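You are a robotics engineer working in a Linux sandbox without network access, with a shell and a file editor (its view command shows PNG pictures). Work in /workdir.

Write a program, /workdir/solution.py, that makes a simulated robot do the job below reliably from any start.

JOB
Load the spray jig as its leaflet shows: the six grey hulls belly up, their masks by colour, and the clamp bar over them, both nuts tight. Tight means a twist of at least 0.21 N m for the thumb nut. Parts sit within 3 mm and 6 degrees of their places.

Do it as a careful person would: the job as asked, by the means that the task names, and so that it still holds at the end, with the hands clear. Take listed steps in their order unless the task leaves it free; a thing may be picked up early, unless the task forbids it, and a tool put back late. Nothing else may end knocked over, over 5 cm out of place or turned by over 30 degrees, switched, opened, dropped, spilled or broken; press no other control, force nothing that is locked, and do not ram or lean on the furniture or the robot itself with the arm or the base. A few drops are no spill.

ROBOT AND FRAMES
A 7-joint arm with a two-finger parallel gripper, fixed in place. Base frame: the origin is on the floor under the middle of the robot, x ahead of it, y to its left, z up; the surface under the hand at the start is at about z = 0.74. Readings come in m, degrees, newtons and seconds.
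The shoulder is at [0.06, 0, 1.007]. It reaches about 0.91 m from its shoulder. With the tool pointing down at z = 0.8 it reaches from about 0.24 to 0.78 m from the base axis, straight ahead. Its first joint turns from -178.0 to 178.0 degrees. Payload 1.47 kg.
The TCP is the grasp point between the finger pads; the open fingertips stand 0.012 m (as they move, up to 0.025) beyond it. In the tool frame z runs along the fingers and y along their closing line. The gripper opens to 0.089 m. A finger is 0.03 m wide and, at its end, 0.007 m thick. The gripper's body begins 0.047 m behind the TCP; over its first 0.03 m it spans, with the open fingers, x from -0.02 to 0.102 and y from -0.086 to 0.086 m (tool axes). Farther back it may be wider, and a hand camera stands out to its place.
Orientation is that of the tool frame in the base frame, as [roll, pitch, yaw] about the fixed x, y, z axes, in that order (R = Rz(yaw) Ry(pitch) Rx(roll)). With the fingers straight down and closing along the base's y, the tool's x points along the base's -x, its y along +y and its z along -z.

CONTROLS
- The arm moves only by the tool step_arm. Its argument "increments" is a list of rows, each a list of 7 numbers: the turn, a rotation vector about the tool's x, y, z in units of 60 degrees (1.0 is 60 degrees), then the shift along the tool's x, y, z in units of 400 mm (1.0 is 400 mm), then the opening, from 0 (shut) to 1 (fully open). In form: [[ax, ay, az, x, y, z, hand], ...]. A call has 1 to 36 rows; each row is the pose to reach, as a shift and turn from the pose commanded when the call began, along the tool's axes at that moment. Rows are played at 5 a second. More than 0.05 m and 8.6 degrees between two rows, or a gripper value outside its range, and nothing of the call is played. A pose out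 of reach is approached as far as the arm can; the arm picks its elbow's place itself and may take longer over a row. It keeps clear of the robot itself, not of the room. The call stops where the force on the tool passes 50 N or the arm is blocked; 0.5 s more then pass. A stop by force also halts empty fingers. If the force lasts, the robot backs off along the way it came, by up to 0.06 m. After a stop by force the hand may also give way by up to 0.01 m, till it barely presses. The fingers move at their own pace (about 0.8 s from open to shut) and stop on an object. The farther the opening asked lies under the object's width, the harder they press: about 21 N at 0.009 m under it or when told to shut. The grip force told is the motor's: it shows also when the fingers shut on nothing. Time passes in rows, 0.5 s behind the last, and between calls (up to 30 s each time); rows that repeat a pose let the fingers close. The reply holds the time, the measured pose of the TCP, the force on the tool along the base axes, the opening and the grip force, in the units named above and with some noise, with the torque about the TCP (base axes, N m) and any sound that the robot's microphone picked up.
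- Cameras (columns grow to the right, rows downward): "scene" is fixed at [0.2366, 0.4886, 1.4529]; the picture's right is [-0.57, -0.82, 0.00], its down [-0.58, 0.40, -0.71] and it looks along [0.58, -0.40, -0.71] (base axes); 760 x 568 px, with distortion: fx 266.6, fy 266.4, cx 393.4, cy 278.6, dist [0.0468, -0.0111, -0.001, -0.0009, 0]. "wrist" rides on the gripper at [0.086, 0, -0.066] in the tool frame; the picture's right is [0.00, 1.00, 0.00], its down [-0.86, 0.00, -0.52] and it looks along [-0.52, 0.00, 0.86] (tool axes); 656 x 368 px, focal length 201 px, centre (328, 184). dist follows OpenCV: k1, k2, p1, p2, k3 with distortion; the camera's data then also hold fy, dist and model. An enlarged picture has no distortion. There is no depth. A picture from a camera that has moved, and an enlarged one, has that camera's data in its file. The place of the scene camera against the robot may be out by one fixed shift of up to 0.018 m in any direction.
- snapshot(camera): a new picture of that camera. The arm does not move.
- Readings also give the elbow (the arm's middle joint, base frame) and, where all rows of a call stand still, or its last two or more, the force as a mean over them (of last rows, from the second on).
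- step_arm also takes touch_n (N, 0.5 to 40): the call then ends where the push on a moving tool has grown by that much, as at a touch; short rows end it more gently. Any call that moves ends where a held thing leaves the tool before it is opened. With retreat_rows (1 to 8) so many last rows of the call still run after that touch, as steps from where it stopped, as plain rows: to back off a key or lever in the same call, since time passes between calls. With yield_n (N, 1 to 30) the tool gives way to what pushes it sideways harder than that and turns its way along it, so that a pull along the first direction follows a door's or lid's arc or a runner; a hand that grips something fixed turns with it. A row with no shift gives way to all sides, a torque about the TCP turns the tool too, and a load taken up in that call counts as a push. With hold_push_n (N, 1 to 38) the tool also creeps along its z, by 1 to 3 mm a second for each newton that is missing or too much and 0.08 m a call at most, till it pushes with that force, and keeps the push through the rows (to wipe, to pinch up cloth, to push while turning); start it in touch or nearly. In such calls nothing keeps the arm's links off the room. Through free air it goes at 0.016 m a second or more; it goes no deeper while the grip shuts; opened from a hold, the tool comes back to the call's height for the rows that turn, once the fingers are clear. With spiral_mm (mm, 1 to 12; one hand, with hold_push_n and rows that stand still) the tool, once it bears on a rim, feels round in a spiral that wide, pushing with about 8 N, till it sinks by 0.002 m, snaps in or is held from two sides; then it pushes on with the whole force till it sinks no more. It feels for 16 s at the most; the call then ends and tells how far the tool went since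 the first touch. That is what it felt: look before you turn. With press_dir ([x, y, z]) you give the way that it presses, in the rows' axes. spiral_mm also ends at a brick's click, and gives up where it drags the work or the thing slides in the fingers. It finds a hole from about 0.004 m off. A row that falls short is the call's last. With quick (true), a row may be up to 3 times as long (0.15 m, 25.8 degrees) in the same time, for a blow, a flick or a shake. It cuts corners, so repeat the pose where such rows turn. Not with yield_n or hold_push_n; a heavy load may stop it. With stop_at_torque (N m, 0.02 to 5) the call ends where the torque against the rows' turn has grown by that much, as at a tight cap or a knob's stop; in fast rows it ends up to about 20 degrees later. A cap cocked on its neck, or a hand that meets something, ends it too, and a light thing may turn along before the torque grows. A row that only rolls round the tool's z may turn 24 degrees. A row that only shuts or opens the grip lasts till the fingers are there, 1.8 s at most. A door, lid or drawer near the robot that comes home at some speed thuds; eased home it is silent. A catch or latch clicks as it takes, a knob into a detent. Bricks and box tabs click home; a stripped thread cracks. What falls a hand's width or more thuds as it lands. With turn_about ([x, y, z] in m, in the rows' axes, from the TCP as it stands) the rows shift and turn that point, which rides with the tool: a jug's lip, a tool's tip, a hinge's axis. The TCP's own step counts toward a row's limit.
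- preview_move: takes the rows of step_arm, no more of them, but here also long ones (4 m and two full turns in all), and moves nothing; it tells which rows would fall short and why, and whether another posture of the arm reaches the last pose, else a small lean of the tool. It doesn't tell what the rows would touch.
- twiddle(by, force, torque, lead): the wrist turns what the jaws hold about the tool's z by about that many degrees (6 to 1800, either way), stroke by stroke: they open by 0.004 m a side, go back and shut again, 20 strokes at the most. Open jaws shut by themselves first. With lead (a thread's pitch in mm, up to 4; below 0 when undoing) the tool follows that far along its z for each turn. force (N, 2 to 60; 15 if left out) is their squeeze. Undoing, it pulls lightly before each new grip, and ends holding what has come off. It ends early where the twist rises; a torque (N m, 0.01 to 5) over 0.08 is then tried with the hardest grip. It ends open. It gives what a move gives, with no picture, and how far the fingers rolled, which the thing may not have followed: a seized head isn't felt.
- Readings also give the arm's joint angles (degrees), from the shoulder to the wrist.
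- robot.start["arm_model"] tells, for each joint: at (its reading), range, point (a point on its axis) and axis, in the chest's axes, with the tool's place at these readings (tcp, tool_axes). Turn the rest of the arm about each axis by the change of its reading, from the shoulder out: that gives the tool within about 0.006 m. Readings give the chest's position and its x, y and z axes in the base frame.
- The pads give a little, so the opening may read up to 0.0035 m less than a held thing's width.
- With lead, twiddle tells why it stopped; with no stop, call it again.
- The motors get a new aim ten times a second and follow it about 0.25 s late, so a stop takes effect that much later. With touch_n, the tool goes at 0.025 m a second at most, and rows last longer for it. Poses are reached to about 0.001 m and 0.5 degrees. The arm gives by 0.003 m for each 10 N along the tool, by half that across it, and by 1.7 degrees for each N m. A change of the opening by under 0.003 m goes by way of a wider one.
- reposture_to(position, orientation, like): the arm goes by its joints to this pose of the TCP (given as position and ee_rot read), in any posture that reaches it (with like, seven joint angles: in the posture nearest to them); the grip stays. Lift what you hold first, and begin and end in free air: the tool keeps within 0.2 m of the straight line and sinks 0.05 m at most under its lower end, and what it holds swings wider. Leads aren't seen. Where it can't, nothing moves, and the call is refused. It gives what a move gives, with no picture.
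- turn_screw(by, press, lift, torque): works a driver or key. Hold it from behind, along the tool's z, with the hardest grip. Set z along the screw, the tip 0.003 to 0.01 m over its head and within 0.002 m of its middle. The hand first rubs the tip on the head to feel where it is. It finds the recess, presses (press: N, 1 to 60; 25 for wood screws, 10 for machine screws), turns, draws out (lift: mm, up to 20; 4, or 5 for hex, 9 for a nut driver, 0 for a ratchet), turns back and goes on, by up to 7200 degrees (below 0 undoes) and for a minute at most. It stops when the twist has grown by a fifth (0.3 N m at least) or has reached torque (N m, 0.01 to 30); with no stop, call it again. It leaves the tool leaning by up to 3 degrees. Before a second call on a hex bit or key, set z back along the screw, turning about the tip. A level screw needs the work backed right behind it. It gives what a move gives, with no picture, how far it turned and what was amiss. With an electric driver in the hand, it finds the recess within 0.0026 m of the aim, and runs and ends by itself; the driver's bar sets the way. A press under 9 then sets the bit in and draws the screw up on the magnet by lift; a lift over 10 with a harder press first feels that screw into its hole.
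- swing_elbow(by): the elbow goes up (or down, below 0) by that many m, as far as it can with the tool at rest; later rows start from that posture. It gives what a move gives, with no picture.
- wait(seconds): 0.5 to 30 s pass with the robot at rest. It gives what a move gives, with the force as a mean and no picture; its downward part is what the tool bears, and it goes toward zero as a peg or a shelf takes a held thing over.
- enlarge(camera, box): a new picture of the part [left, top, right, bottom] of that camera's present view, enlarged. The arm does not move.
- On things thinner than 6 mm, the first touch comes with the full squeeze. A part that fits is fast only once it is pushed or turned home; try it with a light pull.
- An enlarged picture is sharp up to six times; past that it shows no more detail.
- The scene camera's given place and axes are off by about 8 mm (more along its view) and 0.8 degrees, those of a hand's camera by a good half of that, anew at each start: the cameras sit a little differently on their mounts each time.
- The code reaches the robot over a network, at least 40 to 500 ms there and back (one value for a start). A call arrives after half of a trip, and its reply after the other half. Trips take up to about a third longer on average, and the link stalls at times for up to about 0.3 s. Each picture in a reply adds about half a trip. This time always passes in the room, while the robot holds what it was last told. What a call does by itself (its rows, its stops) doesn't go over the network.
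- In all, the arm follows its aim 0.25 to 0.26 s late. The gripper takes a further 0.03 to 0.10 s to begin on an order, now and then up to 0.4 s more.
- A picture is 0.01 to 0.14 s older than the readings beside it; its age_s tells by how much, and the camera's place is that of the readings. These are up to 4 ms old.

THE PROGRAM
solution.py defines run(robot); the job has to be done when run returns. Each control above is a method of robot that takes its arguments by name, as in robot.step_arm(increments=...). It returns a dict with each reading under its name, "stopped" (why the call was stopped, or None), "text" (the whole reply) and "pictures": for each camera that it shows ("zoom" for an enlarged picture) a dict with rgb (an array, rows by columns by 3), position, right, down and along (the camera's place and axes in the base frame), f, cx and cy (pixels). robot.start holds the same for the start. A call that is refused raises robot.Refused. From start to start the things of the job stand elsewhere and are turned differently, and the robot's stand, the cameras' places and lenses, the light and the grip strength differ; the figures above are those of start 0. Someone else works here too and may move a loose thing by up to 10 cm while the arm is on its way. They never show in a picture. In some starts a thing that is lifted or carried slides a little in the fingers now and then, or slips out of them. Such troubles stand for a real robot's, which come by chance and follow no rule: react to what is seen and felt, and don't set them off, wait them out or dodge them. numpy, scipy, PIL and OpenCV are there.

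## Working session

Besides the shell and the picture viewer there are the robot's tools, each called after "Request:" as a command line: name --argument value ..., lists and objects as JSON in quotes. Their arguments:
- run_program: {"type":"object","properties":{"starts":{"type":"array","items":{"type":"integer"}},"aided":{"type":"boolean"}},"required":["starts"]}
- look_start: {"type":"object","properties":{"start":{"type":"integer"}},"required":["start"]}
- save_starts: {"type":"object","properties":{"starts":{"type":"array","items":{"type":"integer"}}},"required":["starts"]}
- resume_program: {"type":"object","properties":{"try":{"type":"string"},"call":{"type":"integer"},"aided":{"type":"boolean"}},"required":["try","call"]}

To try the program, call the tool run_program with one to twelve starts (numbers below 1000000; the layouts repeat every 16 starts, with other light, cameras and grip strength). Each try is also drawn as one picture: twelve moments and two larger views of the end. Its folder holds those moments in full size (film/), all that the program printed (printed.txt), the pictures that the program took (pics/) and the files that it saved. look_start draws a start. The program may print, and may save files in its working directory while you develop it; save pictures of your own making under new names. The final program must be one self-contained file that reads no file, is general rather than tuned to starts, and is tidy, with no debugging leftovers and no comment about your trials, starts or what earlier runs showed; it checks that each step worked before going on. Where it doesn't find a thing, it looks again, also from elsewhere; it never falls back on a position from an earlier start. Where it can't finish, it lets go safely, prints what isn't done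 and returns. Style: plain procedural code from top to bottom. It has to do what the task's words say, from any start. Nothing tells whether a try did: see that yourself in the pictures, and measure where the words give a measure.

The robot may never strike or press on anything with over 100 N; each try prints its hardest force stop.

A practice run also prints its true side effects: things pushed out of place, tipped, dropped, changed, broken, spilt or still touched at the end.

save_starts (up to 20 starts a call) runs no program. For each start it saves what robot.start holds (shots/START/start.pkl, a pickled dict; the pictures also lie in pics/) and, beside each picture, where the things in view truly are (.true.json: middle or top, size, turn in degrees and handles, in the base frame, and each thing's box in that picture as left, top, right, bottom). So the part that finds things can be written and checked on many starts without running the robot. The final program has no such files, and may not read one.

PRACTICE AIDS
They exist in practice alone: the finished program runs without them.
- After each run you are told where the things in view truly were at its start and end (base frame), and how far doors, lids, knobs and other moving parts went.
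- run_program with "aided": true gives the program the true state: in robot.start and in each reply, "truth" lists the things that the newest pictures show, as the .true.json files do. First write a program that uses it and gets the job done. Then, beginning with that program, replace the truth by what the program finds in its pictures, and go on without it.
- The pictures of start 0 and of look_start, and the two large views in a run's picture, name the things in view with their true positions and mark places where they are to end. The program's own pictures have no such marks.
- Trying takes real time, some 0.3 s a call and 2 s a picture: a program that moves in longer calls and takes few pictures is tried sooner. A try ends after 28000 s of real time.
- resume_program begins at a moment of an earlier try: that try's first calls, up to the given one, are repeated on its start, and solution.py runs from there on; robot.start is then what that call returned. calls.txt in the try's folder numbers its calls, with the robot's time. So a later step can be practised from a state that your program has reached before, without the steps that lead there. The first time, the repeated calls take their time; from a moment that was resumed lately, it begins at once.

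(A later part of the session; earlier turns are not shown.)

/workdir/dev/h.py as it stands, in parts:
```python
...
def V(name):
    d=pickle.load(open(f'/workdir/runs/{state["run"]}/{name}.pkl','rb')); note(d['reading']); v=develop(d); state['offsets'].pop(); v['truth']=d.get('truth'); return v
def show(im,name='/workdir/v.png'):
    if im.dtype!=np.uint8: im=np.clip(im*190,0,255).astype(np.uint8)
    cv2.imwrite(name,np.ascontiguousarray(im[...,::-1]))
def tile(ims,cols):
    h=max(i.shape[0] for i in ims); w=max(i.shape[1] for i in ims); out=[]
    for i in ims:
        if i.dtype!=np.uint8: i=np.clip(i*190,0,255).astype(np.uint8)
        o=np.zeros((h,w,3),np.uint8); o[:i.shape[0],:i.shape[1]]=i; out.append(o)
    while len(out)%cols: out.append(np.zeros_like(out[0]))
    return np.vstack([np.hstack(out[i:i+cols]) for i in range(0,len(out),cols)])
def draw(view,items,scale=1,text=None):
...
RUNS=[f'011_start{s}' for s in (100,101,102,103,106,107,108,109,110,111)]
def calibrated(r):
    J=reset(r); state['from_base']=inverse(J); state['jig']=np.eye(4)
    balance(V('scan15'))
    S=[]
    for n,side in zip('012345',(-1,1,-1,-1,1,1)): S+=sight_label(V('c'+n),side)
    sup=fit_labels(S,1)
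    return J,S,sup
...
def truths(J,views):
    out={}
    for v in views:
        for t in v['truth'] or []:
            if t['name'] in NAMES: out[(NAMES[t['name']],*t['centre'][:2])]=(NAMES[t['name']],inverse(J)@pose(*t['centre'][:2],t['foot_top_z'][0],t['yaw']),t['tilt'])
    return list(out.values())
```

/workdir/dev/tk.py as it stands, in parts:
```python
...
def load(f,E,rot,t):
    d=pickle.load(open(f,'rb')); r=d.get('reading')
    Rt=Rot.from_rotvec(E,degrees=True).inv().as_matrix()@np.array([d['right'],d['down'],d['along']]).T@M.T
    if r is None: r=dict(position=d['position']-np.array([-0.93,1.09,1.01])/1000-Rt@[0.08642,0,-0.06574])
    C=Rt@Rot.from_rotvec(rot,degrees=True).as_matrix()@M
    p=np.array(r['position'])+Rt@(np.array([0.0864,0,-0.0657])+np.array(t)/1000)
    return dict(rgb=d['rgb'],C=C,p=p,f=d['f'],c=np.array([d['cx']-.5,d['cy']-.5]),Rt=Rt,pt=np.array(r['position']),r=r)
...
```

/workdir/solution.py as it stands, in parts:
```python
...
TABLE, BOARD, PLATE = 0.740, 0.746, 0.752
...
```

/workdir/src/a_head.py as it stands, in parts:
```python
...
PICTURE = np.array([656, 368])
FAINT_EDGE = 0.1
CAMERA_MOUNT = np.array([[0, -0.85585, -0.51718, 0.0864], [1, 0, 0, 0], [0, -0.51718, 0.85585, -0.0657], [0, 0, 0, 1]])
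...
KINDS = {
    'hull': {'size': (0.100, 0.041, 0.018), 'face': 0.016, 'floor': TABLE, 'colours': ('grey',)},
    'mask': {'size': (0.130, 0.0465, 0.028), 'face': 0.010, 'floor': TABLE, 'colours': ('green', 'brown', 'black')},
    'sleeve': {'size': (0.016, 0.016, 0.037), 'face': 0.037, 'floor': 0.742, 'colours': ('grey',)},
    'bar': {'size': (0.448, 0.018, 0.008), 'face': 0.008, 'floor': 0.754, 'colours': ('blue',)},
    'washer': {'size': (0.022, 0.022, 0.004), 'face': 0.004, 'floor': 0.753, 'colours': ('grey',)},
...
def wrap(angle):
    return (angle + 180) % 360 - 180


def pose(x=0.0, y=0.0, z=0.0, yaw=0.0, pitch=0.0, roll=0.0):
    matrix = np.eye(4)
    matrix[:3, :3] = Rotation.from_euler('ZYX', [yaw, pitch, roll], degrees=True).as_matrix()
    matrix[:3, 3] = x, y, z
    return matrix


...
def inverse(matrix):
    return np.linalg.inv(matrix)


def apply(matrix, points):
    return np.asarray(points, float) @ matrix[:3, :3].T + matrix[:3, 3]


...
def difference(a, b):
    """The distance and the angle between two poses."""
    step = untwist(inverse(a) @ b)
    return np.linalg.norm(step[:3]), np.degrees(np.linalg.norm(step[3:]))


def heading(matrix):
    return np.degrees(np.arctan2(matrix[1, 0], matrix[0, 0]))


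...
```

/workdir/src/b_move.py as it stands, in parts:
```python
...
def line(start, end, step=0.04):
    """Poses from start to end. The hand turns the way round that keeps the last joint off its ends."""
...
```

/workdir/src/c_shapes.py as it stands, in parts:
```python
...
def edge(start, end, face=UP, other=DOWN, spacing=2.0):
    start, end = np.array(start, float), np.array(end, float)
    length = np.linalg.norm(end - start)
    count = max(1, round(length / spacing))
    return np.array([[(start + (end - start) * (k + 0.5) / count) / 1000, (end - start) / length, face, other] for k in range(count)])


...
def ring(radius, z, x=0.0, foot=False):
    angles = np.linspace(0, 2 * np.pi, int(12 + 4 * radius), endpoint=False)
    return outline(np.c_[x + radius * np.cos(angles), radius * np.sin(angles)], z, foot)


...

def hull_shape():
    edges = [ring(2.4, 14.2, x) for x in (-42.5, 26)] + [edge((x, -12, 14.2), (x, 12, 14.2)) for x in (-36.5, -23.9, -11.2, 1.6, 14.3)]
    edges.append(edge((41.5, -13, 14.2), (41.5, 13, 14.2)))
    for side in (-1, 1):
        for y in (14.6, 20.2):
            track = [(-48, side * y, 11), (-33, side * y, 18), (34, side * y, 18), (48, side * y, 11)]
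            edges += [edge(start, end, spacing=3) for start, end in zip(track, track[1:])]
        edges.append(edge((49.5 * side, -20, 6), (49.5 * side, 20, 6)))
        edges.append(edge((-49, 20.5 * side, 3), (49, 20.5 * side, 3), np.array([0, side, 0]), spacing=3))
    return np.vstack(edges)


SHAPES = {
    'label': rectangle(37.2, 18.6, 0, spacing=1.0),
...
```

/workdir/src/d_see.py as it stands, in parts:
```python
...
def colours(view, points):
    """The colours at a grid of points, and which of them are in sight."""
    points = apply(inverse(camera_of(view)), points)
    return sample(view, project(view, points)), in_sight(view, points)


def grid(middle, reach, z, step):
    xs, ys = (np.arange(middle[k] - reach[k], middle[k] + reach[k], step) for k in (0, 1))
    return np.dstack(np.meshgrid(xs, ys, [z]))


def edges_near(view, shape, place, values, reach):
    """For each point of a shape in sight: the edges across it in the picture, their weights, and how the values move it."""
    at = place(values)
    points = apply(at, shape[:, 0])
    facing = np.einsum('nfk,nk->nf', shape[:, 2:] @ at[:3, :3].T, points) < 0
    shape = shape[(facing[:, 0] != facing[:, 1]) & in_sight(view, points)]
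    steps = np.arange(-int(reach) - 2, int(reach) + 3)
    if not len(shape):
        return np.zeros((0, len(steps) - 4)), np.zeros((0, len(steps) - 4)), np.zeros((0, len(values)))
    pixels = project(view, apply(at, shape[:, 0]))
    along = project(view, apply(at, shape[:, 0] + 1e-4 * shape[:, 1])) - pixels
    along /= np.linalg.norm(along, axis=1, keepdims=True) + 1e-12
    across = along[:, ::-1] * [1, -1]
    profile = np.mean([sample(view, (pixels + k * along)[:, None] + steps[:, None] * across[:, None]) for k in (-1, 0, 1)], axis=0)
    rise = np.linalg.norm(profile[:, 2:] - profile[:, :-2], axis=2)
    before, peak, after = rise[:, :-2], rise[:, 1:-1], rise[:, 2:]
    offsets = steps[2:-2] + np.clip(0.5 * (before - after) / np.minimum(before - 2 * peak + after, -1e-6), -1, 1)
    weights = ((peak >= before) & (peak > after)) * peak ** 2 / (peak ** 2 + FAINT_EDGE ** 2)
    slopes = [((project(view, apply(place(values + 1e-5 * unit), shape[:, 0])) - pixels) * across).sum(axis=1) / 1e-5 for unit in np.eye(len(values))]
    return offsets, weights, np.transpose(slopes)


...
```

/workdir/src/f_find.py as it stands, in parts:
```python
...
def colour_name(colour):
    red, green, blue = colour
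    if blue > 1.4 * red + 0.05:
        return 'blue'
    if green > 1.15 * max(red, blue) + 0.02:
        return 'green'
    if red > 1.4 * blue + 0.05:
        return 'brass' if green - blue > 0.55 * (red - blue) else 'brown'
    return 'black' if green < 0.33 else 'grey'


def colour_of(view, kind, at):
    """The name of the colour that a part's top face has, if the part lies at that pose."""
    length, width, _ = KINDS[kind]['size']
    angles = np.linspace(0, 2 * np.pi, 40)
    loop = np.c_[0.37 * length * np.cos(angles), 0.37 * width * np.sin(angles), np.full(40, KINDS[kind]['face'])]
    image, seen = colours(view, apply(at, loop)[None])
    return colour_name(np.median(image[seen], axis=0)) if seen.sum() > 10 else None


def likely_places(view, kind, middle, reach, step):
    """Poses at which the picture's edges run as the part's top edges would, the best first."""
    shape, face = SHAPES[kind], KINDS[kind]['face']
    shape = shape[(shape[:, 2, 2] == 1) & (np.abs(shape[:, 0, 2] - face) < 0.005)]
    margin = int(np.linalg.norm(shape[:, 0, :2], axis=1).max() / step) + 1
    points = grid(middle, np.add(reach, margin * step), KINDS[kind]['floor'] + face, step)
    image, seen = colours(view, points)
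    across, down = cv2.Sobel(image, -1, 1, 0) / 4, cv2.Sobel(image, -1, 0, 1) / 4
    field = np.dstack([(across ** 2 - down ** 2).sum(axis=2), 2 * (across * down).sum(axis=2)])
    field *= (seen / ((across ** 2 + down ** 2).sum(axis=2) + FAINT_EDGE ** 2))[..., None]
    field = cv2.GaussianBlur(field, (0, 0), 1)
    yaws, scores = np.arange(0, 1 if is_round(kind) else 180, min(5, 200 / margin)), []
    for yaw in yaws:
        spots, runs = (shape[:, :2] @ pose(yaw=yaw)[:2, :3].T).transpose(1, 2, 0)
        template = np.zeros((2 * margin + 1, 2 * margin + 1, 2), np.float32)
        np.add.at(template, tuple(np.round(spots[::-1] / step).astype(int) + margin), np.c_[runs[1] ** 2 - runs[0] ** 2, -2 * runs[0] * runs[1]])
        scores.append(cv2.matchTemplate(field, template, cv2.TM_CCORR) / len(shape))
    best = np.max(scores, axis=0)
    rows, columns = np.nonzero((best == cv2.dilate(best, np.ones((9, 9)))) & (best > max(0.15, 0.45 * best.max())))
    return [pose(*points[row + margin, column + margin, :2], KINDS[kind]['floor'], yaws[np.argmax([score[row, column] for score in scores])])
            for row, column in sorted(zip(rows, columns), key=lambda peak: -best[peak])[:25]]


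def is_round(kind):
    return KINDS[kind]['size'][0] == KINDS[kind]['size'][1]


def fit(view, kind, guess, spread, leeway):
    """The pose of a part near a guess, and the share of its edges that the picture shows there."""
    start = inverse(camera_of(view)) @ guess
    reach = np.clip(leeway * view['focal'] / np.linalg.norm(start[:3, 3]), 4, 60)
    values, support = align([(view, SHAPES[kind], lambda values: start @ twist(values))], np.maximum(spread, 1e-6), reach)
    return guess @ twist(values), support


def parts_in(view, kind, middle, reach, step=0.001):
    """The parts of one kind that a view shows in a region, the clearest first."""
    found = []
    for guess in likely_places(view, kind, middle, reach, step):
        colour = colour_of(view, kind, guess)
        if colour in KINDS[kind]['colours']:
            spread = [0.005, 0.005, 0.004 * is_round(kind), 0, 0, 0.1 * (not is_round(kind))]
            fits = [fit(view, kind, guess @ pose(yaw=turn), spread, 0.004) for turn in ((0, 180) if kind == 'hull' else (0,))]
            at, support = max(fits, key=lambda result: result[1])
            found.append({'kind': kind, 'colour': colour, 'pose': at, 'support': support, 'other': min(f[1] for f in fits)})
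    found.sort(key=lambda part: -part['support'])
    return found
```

View /workdir/v.png

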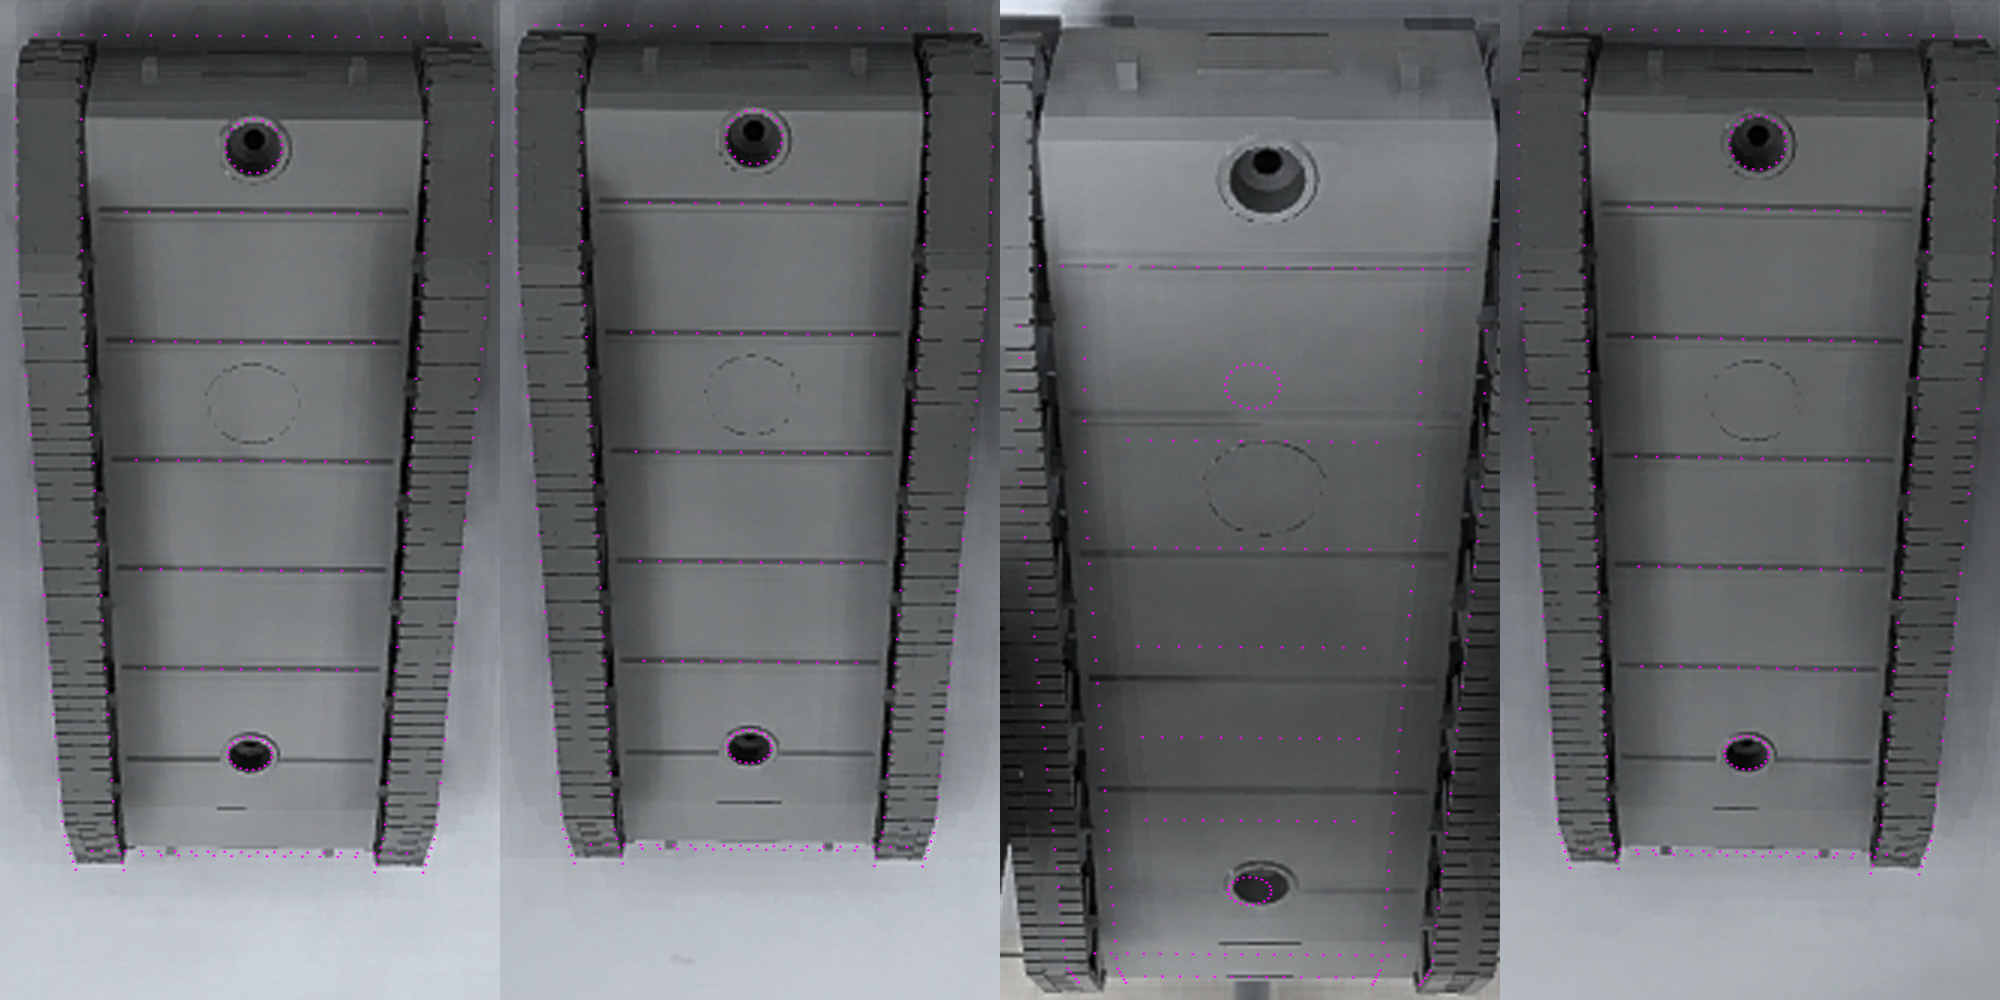

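```bash
cd /workdir; python3 - <<'E'
s=open('src/c_shapes.py').read()
s=s.replace("angles = np.linspace(0, 2 * np.pi, int(12 + 4 * radius), endpoint=False)","angles = np.linspace(0, 2 * np.pi, 40, endpoint=False)")
i=s.index('def hull_shape'); j=s.index('SHAPES = {')
s=s[:i]+'''def hull_shape():
    """Belly up, with the sloping plate towards +x: two screw holes, the belly's ends, the tracks and the fenders."""
    edges = [ring(2.4, 14.2, x) for x in (-42.5, 26)] + [edge((x, -13, 14.2), (x, 13, 14.2)) for x in (-45, 41.5)]
    for side in (-1, 1):
        for y in (14.6 * side, 20.1 * side):
            track = [(-47, y, 11.5), (-33, y, 18), (34, y, 18), (46, y, 11.5)]
            edges += [edge(start, end, spacing=4) for start, end in zip(track, track[1:])]
        edges.append(edge((-48, 20.5 * side, 3), (48, 20.5 * side, 3), np.array([0, side, 0]), spacing=4))
    return np.vstack(edges)


'''+s[j:]
open('src/c_shapes.py','w').write(s)
s=open('src/d_see.py').read()
s=s.replace("rise = np.linalg.norm(profile[:, 2:] - profile[:, :-2], axis=2)","rise = np.linalg.norm(shade(profile[:, 2:]) - shade(profile[:, :-2]), axis=2)")
s=s.replace("def grid(",'''def shade(image):
    """Brightness on a scale on which an edge is about as strong in shadow as in light."""
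    return np.log(image + 0.25)


def grid(''')
open('src/d_see.py','w').write(s)
s=open('src/f_find.py').read()
s=s.replace("cv2.Sobel(image, -1, 1, 0) / 4, cv2.Sobel(image, -1, 0, 1) / 4","cv2.Sobel(shade(image), -1, 1, 0) / 4, cv2.Sobel(shade(image), -1, 0, 1) / 4")
i=s.index('def colour_of'); j=s.index('def likely_places')
s=s[:i]+'''def colour_of(view, kind, at):
    """The name of the colour that a part's top face has, if the part lies at that pose, in the light round it."""
    length, width, _ = KINDS[kind]['size']
    angles = np.linspace(0, 2 * np.pi, 40)
    loop = np.c_[length * np.cos(angles), width * np.sin(angles), np.zeros(40)]
    (face, around), seen = colours(view, apply(at @ pose(z=KINDS[kind]['face']), [0.31 * loop, 0.8 * loop]))
    light = np.clip(np.percentile(around.mean(axis=1), 75), 0.5, 1.2)
    return colour_name(np.median(face[seen[0]], axis=0) / light) if seen[0].sum() > 10 else None


'''+s[j:]
open('src/f_find.py','w').write(s)
E
sed -i 's/^FAINT_EDGE = 0.1/FAINT_EDGE = 0.14/' src/a_head.py
cat > /tmp/t3.py <<'E'
exec(open('/workdir/dev/h.py').read())
cols={}
_cn=colour_name
def colour_name(c):
    global last; last=c; return _cn(c)
for r in RUNS[:10]:
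    J,S,sup=calibrated(r); vs={n:V(n) for n in('left','mid','right')}; T=truths(J,list(vs.values())+[V('c%d'%k) for k in range(6)])
    for n,kind,mid,reach in (('left','hull',(-.33,.02),(.13,.26)),('right','mask',(.35,.02),(.13,.26)),('right','hull',(.35,.02),(.13,.26)),('left','mask',(-.33,.02),(.13,.26))):
        t=time.time(); F=parts_in(vs[n],kind,mid,reach); t=time.time()-t; s=''
        for p in F[:8 if (n,kind) in(('left','hull'),('right','mask')) else 2]:
            e=min([(np.linalg.norm(P[:2,3]-p['pose'][:2,3])*1000,wrap(heading(P)-heading(p['pose']))) for k,P,_ in T if k==kind])
            if e[0]<2.5: colour_of(vs[n],kind,p['pose']); cols.setdefault((kind,p['colour']),[]).append(last)
            s+=(' %.2f/%.2f(%.0f,%.0f)'%(p['support'],p['other'],*e) if kind=='hull' else ' %.2f'%p['support']) if e[0]<2.5 else ' X%.2f'%p['support']
        print(r[-3:] if (n,kind)==('left','hull') else '   |',kind[0],s,end='\n' if (n,kind) in(('left','hull'),('left','mask')) else '')
for k,c in cols.items(): c=np.array(c); print(k,len(c),c.min(0),c.max(0),(c[:,0]/c[:,2]).min(),(c[:,0]/c[:,2]).max(),((c[:,1]-c[:,2])/(c[:,0]-c[:,2])).max())
E
python3 /tmp/t3.py
```

```text
100 h  0.77/0.54(0,-0) 0.73/0.58(0,0) 0.71/0.53(0,-0) 0.66/0.50(0,0) X0.59 X0.58 X0.50 X0.46
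   | m  0.90 0.87 0.84 0.81 0.77 X0.55 X0.52 X0.52   | h    | m 
101 h  0.75/0.55(1,0) 0.72/0.56(0,0) 0.72/0.55(0,-0) 0.70/0.51(1,-0) 0.68/0.38(1,0) 0.67/0.50(1,0) X0.57 X0.45
   | m  0.88 0.83 0.81 0.80 0.78 0.76 X0.53 X0.53   | h  X0.20 X0.18   | m 
102 h  0.75/0.57(0,-0) 0.74/0.52(1,-1) 0.71/0.56(2,-1) 0.70/0.50(2,0) 0.65/0.45(1,-1) 0.59/0.47(1,0) X0.55 X0.52
   | m  0.90 0.85 0.83 0.82 0.75 0.65 X0.56 X0.54   | h  X0.26   | m 
103 h  0.81/0.52(1,-0) 0.76/0.56(0,-0) 0.70/0.45(1,-0) 0.67/0.51(1,-0) X0.64 X0.62 X0.61 X0.60
   | m  0.88 0.85 0.82 0.81 0.75 0.67 X0.54 X0.54   | h  X0.23 X0.22   | m 
106 h  0.71/0.58(1,-0) 0.70/0.52(0,0) 0.69/0.53(1,-0) 0.67/0.49(0,-0) 0.67/0.51(0,0) 0.66/0.50(0,0) X0.55 X0.53
   | m  0.88 0.82 0.81 0.81 0.79 0.67 X0.56 X0.53   | h    | m 
107 h  0.72/0.56(1,-0) 0.71/0.53(1,0) 0.69/0.34(1,-0) 0.62/0.49(1,-0) X0.56 X0.56 0.53/0.41(1,-0) X0.50
   | m  0.81 0.80 0.79 0.77 0.71 0.66 X0.49 X0.46   | h  X0.27 X0.27   | m  X0.33
108 h  0.79/0.56(1,1) 0.76/0.62(1,0) 0.75/0.60(0,0) 0.75/0.60(1,-0) 0.63/0.43(0,0) X0.61 X0.60 X0.57
   | m  0.88 0.87 0.85 0.84 0.82 0.75 X0.54 X0.54   | h  X0.27   | m 
109 h  0.71/0.36(0,0) 0.64/0.53(0,0) 0.63/0.49(0,0) X0.60 X0.56 X0.55 X0.53 X0.50
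   | m  0.88 0.83 0.79 0.76 0.75 0.69 X0.53 X0.53   | h  X0.34   | m 
110 h  0.80/0.61(1,0) 0.79/0.55(1,-0) 0.78/0.55(1,0) 0.77/0.56(1,0) 0.71/0.54(1,-0) 0.71/0.53(0,0) X0.62 X0.61
   | m  0.88 0.87 0.86 0.85 0.76 0.76 X0.59 X0.54   | h  X0.27 X0.26   | m 
111 h  0.82/0.59(1,-0) 0.79/0.60(0,0) 0.75/0.53(0,0) 0.70/0.54(0,0) 0.69/0.60(0,-0) X0.66 X0.63 X0.63
   | m  0.91 0.88 0.86 0.83 0.79 0.79 X0.56 X0.52   | h    | m 
('hull', 'grey') 50 [0.58 0.59 0.59] [0.76 0.78 0.78] 0.9530726 1.0152392 5030.0
('mask', 'black') 20 [0.15 0.15 0.16] [0.26 0.26 0.27] 0.88730997 0.9871041 1.8907297
('mask', 'brown') 19 [0.41 0.29 0.18] [0.65 0.44 0.28] 1.9374436 2.4716194 0.56987655
('mask', 'green') 20 [0.27 0.35 0.2 ] [0.4  0.54 0.3 ] 1.2209786 1.4353803 2.7494292
```

```bash
cd /workdir; python3 - <<'E'
s=open('src/f_find.py').read()
s=s.replace("def is_round(",'''def likely_hulls(view, middle, reach):
    """Poses at which two dark spots lie where a hull has its screw holes."""
    points = grid(middle, np.add(reach, 0.05), TABLE + 0.0142, 0.0007)
    image, seen = colours(view, points)
    grey = cv2.GaussianBlur(shade(image).mean(axis=2), (0, 0), 1.3)
    depth = cv2.erode(grey, cv2.circle(np.zeros((15, 15), np.uint8), (7, 7), 6, 1)) - grey
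    spots = points[(depth == cv2.dilate(depth, np.ones((9, 9)))) & (depth > 0.06) & seen]
    places = [pose(*first[:2], TABLE, np.degrees(np.arctan2(*(second - first)[1::-1]))) @ pose(x=0.0425)
              for first, second in permutations(spots, 2) if abs(np.linalg.norm(second - first) - 0.0685) < 0.003]
    return [at for at in places if np.all(np.abs(at[:2, 3] - middle) < reach)]


def is_round(''')
s=s.replace("for guess in likely_places(view, kind, middle, reach, step):","for guess in likely_hulls(view, middle, reach) if kind == 'hull' else likely_places(view, kind, middle, reach, step):")
s=s.replace("""            fits = [fit(view, kind, guess @ pose(yaw=turn), spread, 0.004) for turn in ((0, 180) if kind == 'hull' else (0,))]
            at, support = max(fits, key=lambda result: result[1])
""","""            at, support = fit(view, kind, guess, spread, 0.002 if kind == 'hull' else 0.004)
""").replace(", 'other': min(f[1] for f in fits)","")
s=s.replace("green - blue > 0.55 * (red - blue)","green - blue > 0.62 * (red - blue)")
open('src/f_find.py','w').write(s)
E
cat > /tmp/t3.py <<'E'
exec(open('/workdir/dev/h.py').read())
for r in RUNS[:10]:
    J,S,sup=calibrated(r); vs={n:V(n) for n in('left','mid','right')}; T=truths(J,list(vs.values())+[V('c%d'%k) for k in range(6)])
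    t=time.time(); F=parts_in(vs['left'],'hull',(-.33,.02),(.13,.26)); t=time.time()-t; s=''
    for k,P,_ in T:
        if k=='hull':
            a=[p for p in F if difference(p['pose'],P)[0]<.003 and difference(p['pose'],P)[1]<4]
            b=[p for p in F if difference(p['pose'],P)[0]<.04 and not any(p is q for q in a)]
            s+=' %.2f/%.2f'%(max([p['support'] for p in a]+[0]),max([p['support'] for p in b]+[0]))
    c=[p['support'] for p in F if min(difference(p['pose'],P)[0] for k,P,_ in T if k=='hull')>.02]
    print(r[-3:],'%.1fs'%t,len(F),s,'else %.2f'%max(c+[0]))
E
python3 /tmp/t3.py
```

```text
100 0.9s 128  0.79/0.59 0.77/0.62 0.70/0.59 0.66/0.55 0.73/0.57 0.71/0.58 else 0.48
101 0.8s 128  0.75/0.57 0.72/0.57 0.72/0.57 0.67/0.56 0.72/0.57 0.69/0.53 else 0.40
102 0.7s 100  0.71/0.58 0.75/0.60 0.65/0.53 0.60/0.52 0.74/0.60 0.70/0.54 else 0.41
103 0.8s 119  0.81/0.64 0.77/0.62 0.70/0.56 0.66/0.53 0.76/0.61 0.74/0.60 else 0.41
106 0.9s 148  0.69/0.56 0.71/0.59 0.68/0.55 0.66/0.53 0.70/0.55 0.67/0.52 else 0.38
107 0.7s 110  0.71/0.58 0.72/0.57 0.62/0.53 0.53/0.44 0.69/0.56 0.63/0.48 else 0.40
108 0.9s 164  0.76/0.67 0.75/0.65 0.75/0.63 0.71/0.60 0.78/0.60 0.75/0.57 else 0.44
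109 0.8s 124  0.74/0.55 0.75/0.60 0.64/0.54 0.64/0.53 0.71/0.56 0.70/0.55 else 0.42
110 1.2s 222  0.80/0.62 0.79/0.62 0.72/0.59 0.72/0.57 0.78/0.61 0.77/0.58 else 0.44
111 0.9s 146  0.79/0.65 0.82/0.66 0.70/0.58 0.70/0.61 0.80/0.63 0.75/0.58 else 0.46
```

```bash
cd /workdir; sed -i 's/0.004 \* is_round(kind)/0.008 * is_round(kind)/' src/f_find.py; cat > /tmp/t3.py <<'E'
exec(open('/workdir/dev/h.py').read())
_cn=colour_name
def colour_name(c):
    global last; last=c; return _cn(c)
REG={'left':((-.33,.02),(.13,.26)),'right':((.35,.02),(.13,.26)),'mid':((0,-.14),(.27,.1))}
for r in RUNS[:10]:
    J,S,sup=calibrated(r); vs={n:V(n) for n in('left','mid','right')}
    for kind in ('sleeve','washer','nut','bar'):
        t=time.time(); F=[]
        for n in (vs if kind!='bar' else ['mid']): F+=[dict(p,n=n) for p in parts_in(vs[n],kind,*REG[n])]
        F.sort(key=lambda p:-p['support']); t=time.time()-t; s=''
        for p in F[:4 if kind!='bar' else 2]:
            s+=' %s%.2f(%d,%d,%.1f)'%(p['n'][0],p['support'],*p['pose'][:3,3]*1000)
        print(r[-3:],kind[:3],'%.1fs'%t,s)
E
python3 /tmp/t3.py
```

```text
100 sle 0.5s  l0.73(-257,47,739.8) m0.64(-78,-169,741.1) r0.51(365,56,738.3) r0.50(382,54,738.0)
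100 was 0.4s  m0.79(25,-165,750.0) m0.76(-24,-164,750.6) r0.45(350,-75,752.4) r0.44(384,59,752.5)
100 nut 0.4s  m0.63(-171,-179,743.0) m0.56(79,-188,741.1)
100 bar 4.3s  m0.71(0,-109,754.0) m0.59(8,-109,754.0)
101 sle 0.4s  m0.70(-139,-153,742.1) l0.61(-419,-10,737.3) r0.50(355,59,739.0) r0.48(372,58,740.8)
101 was 0.4s  m0.71(3,-172,750.3) m0.65(-46,-172,750.9) l0.43(-384,-141,751.8) r0.40(374,63,752.6)
101 nut 0.4s  m0.73(60,-172,740.8) m0.55(-147,-197,741.1)
101 bar 4.3s  m0.68(-21,-117,754.0) m0.58(-13,-117,754.0)
102 sle 0.5s  m0.77(31,-206,739.7) m0.66(-256,-151,740.3) l0.64(-255,-151,739.0) r0.55(356,60,738.9)
102 was 0.4s  m0.80(25,-165,750.2) m0.74(-25,-165,750.1) r0.44(358,58,750.3) l0.44(-382,193,751.7)
102 nut 0.4s  m0.67(-112,-180,741.6) m0.55(96,-189,741.6)
102 bar 4.3s  m0.70(0,-109,754.0) m0.59(-7,-109,754.0)
103 sle 0.5s  l0.77(-253,-109,738.7) m0.72(240,-145,739.0) r0.67(240,-146,738.9) r0.54(363,50,741.4)
103 was 0.4s  m0.79(25,-165,750.2) m0.64(-25,-165,750.4) l0.47(-251,-135,752.0) l0.46(-338,5,754.3)
103 nut 0.4s  m0.75(69,-154,740.0)
103 bar 4.3s  m0.71(0,-110,754.0) m0.59(6,-110,754.0)
106 sle 0.5s  l0.74(-284,-133,739.5) m0.70(236,-170,739.7) r0.60(235,-172,738.7) r0.52(317,-10,741.8)
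106 was 0.4s  m0.77(7,-159,750.2) m0.71(-42,-158,750.1) r0.44(341,-90,752.1) r0.42(304,64,750.7)
106 nut 0.4s  m0.68(-99,-156,739.9) m0.61(162,-200,740.3) m0.27(153,-193,743.0)
106 bar 4.6s  m0.67(-17,-103,754.0) m0.58(-23,-103,754.0)
107 sle 0.5s  l0.60(-267,4,738.6) r0.46(354,115,740.9) r0.45(307,-6,743.2) r0.44(355,-66,741.5)
107 was 0.4s  m0.74(52,-159,749.9) m0.71(2,-159,749.7) r0.42(358,-73,752.4) l0.41(-272,189,752.5)
107 nut 0.4s  m0.67(68,-202,738.7) m0.46(-57,-179,741.5)
107 bar 4.5s  m0.65(27,-103,754.0) m0.60(33,-103,754.0)
108 sle 0.5s  r0.86(323,-201,739.4) m0.82(-111,-202,740.2) r0.53(372,59,737.7) r0.51(355,60,739.0)
108 was 0.5s  m0.80(25,-165,750.3) m0.77(-25,-165,750.5) l0.47(-205,78,752.7) m0.45(-121,-216,750.4)
108 nut 0.4s  m0.76(80,-193,739.9) m0.67(-170,-197,741.1)
108 bar 4.5s  m0.77(0,-110,754.0) m0.64(-7,-110,754.0)
109 sle 0.5s  m0.59(172,-157,739.8) m0.55(-196,-160,741.0) r0.46(350,65,745.1) r0.42(296,67,740.3)
109 was 0.4s  m0.72(22,-165,750.2) m0.62(-27,-167,750.7) r0.41(334,66,753.4) l0.41(-391,-140,752.4)
109 nut 0.4s  m0.74(79,-162,739.5) m0.64(-103,-170,741.8)
109 bar 4.5s  m0.70(-4,-111,754.0) m0.62(70,-108,754.0)
110 sle 0.5s  m0.83(100,-203,739.9) l0.83(-304,-206,739.7) r0.58(355,57,743.9) r0.49(356,-4,744.1)
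110 was 0.4s  m0.80(25,-166,750.1) m0.70(-25,-165,750.9) r0.50(356,62,753.2) r0.47(339,-84,751.9)
110 nut 0.4s  m0.79(119,-158,741.0) m0.67(-149,-176,742.5)
110 bar 4.3s  m0.79(0,-110,754.0) m0.65(-7,-110,754.0)
111 sle 0.5s  r0.78(337,-203,739.8) l0.67(-270,-164,738.9) r0.59(358,57,742.4) r0.54(341,56,741.3)
111 was 0.5s  m0.82(45,-170,750.6) m0.73(-4,-167,749.9) r0.49(344,55,754.3) r0.49(358,61,754.8)
111 nut 0.4s  m0.75(153,-170,742.5) m0.72(-61,-163,740.9)
111 bar 4.4s  m0.74(23,-113,754.0) m0.66(54,-114,754.0)
```

```bash
cd /workdir; cat > /tmp/t3.py <<'E'
exec(open('/workdir/dev/h.py').read())
ims=[]
for r in ['011_start103','011_start107','011_start109','011_start101']:
    J,S,sup=calibrated(r); v=V('mid'); it=[]
    for kind in ('sleeve','washer','nut'):
        it+=[(SHAPES[kind],p['pose']) for p in parts_in(v,kind,(0,-.14),(.27,.1)) if p['support']>.45]
    ims.append(draw(v,it,3)[600:950])
show(tile(ims,1))
E
python3 /tmp/t3.py
```

```text
(no output)
```

View /workdir/v.png

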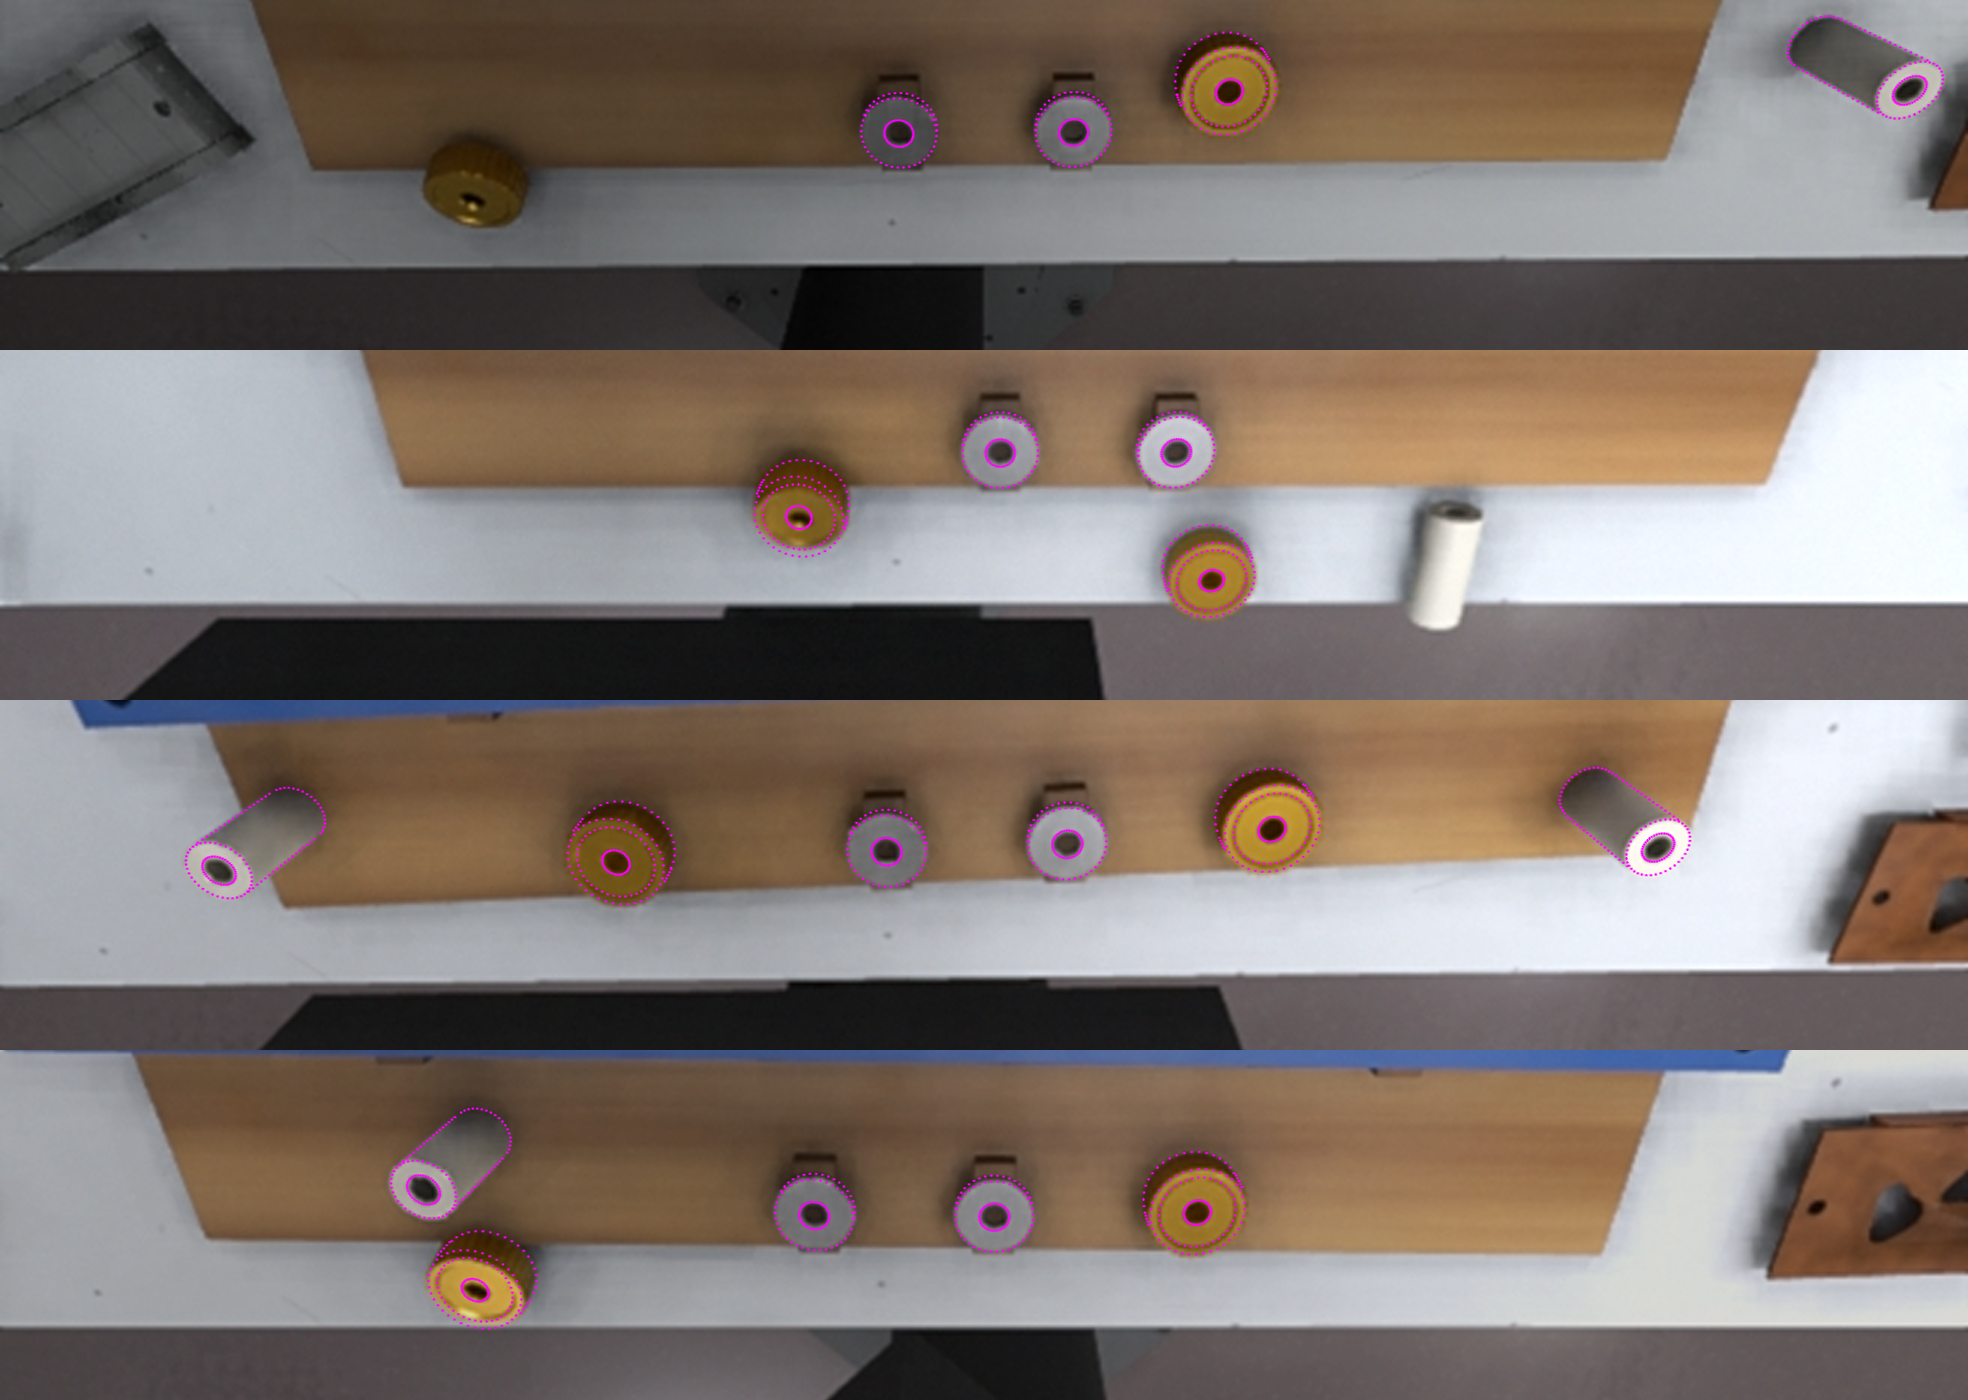

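```bash
cd /workdir; cat > /tmp/t3.py <<'E'
exec(open('/workdir/dev/h.py').read())
import json
by={}
for f in glob.glob('/workdir/runs/*/*.pkl'):
    d=pickle.load(open(f,'rb')); s=int(f.split('start')[1].split('/')[0])%16
    if not f.split('/')[-2][:3] in('011','006'): continue
    T=(d.get('truth') or [])+((d.get('reading') or {}).get('truth') or [])
    for t in T: by.setdefault(s,{})[(t['name'],*np.round(t['centre'][:2],2))]=t
for s in range(16):
    for f in glob.glob(f'/workdir/shots/{s}/pics/*.true.json'):
        T=json.load(open(f)); T=T if isinstance(T,list) else T.get('things',T)
        for t in T: by.setdefault(s,{})[(t['name'],*np.round(t['centre'][:2],2))]=t
    T=list(by[s].values())
    j=[t for t in T if t['name']=='spray jig'][0]; J=inverse(pose(*j['centre'][:2],0,j['yaw']))
    print(s,' '.join('%s(%d,%d,%d,t%s)'%(t['name'].split()[1][:2],*np.round(apply(J,t['centre'])*1000),t['tilt']) for t in sorted(T,key=lambda t:t['name']) if t['name'] in('thumb nut','spacer sleeve')))
E
python3 /tmp/t3.py
```

```text
0 sl(-264,-68,758,t0)
1 sl(35,-207,758,t0)
2 sl(-240,-206,758,t0)
3 sl(-387,-144,758,t0)
4 sl(-257,47,758,t0)
5 sl(-419,-11,758,t0)
6 sl(-256,-151,758,t0)
7 sl(-254,-110,758,t0)
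8 sl(-246,-158,758,t0)
9 sl(-245,-168,758,t0)
10 sl(-284,-133,758,t0)
11 sl(-268,5,758,t0) sl(140,-199,748,t90)
12 sl(-112,-203,758,t0)
13 sl(-193,-158,764,t0)
14 sl(-305,-206,758,t0)
15 sl(-271,-164,758,t0) sl(339,-204,758,t0)
```

```bash
cd /workdir; cat > /tmp/t3.py <<'E'
exec(open('/workdir/dev/h.py').read())
ims=[]
for r,z in (('011_start100',BOARD),('011_start108',0.754)):
    J,S,sup=calibrated(r); v=V('mid')
    im,seen=colours(v,grid((0,-0.14),(0.24,0.06),z,0.00025)); im=np.clip(im*190,0,255).astype(np.uint8)[::-1].copy()
    for x in range(-240,241,20): cv2.line(im,((x+240)*4,0),((x+240)*4,8),(255,255,0)); cv2.putText(im,str(x),((x+240)*4+2,18),0,.4,(255,0,0))
    for y in range(-200,-79,10):
        for x in (0,120,330,800,1500,1700): cv2.line(im,(x,(-80-y)*4),(x+20,(-80-y)*4),(255,0,0))
        cv2.putText(im,str(y),(22,(-80-y)*4+4),0,.4,(255,0,0))
    ims.append(im)
show(tile(ims,1))
E
python3 /tmp/t3.py
```

```text
(no output)
```

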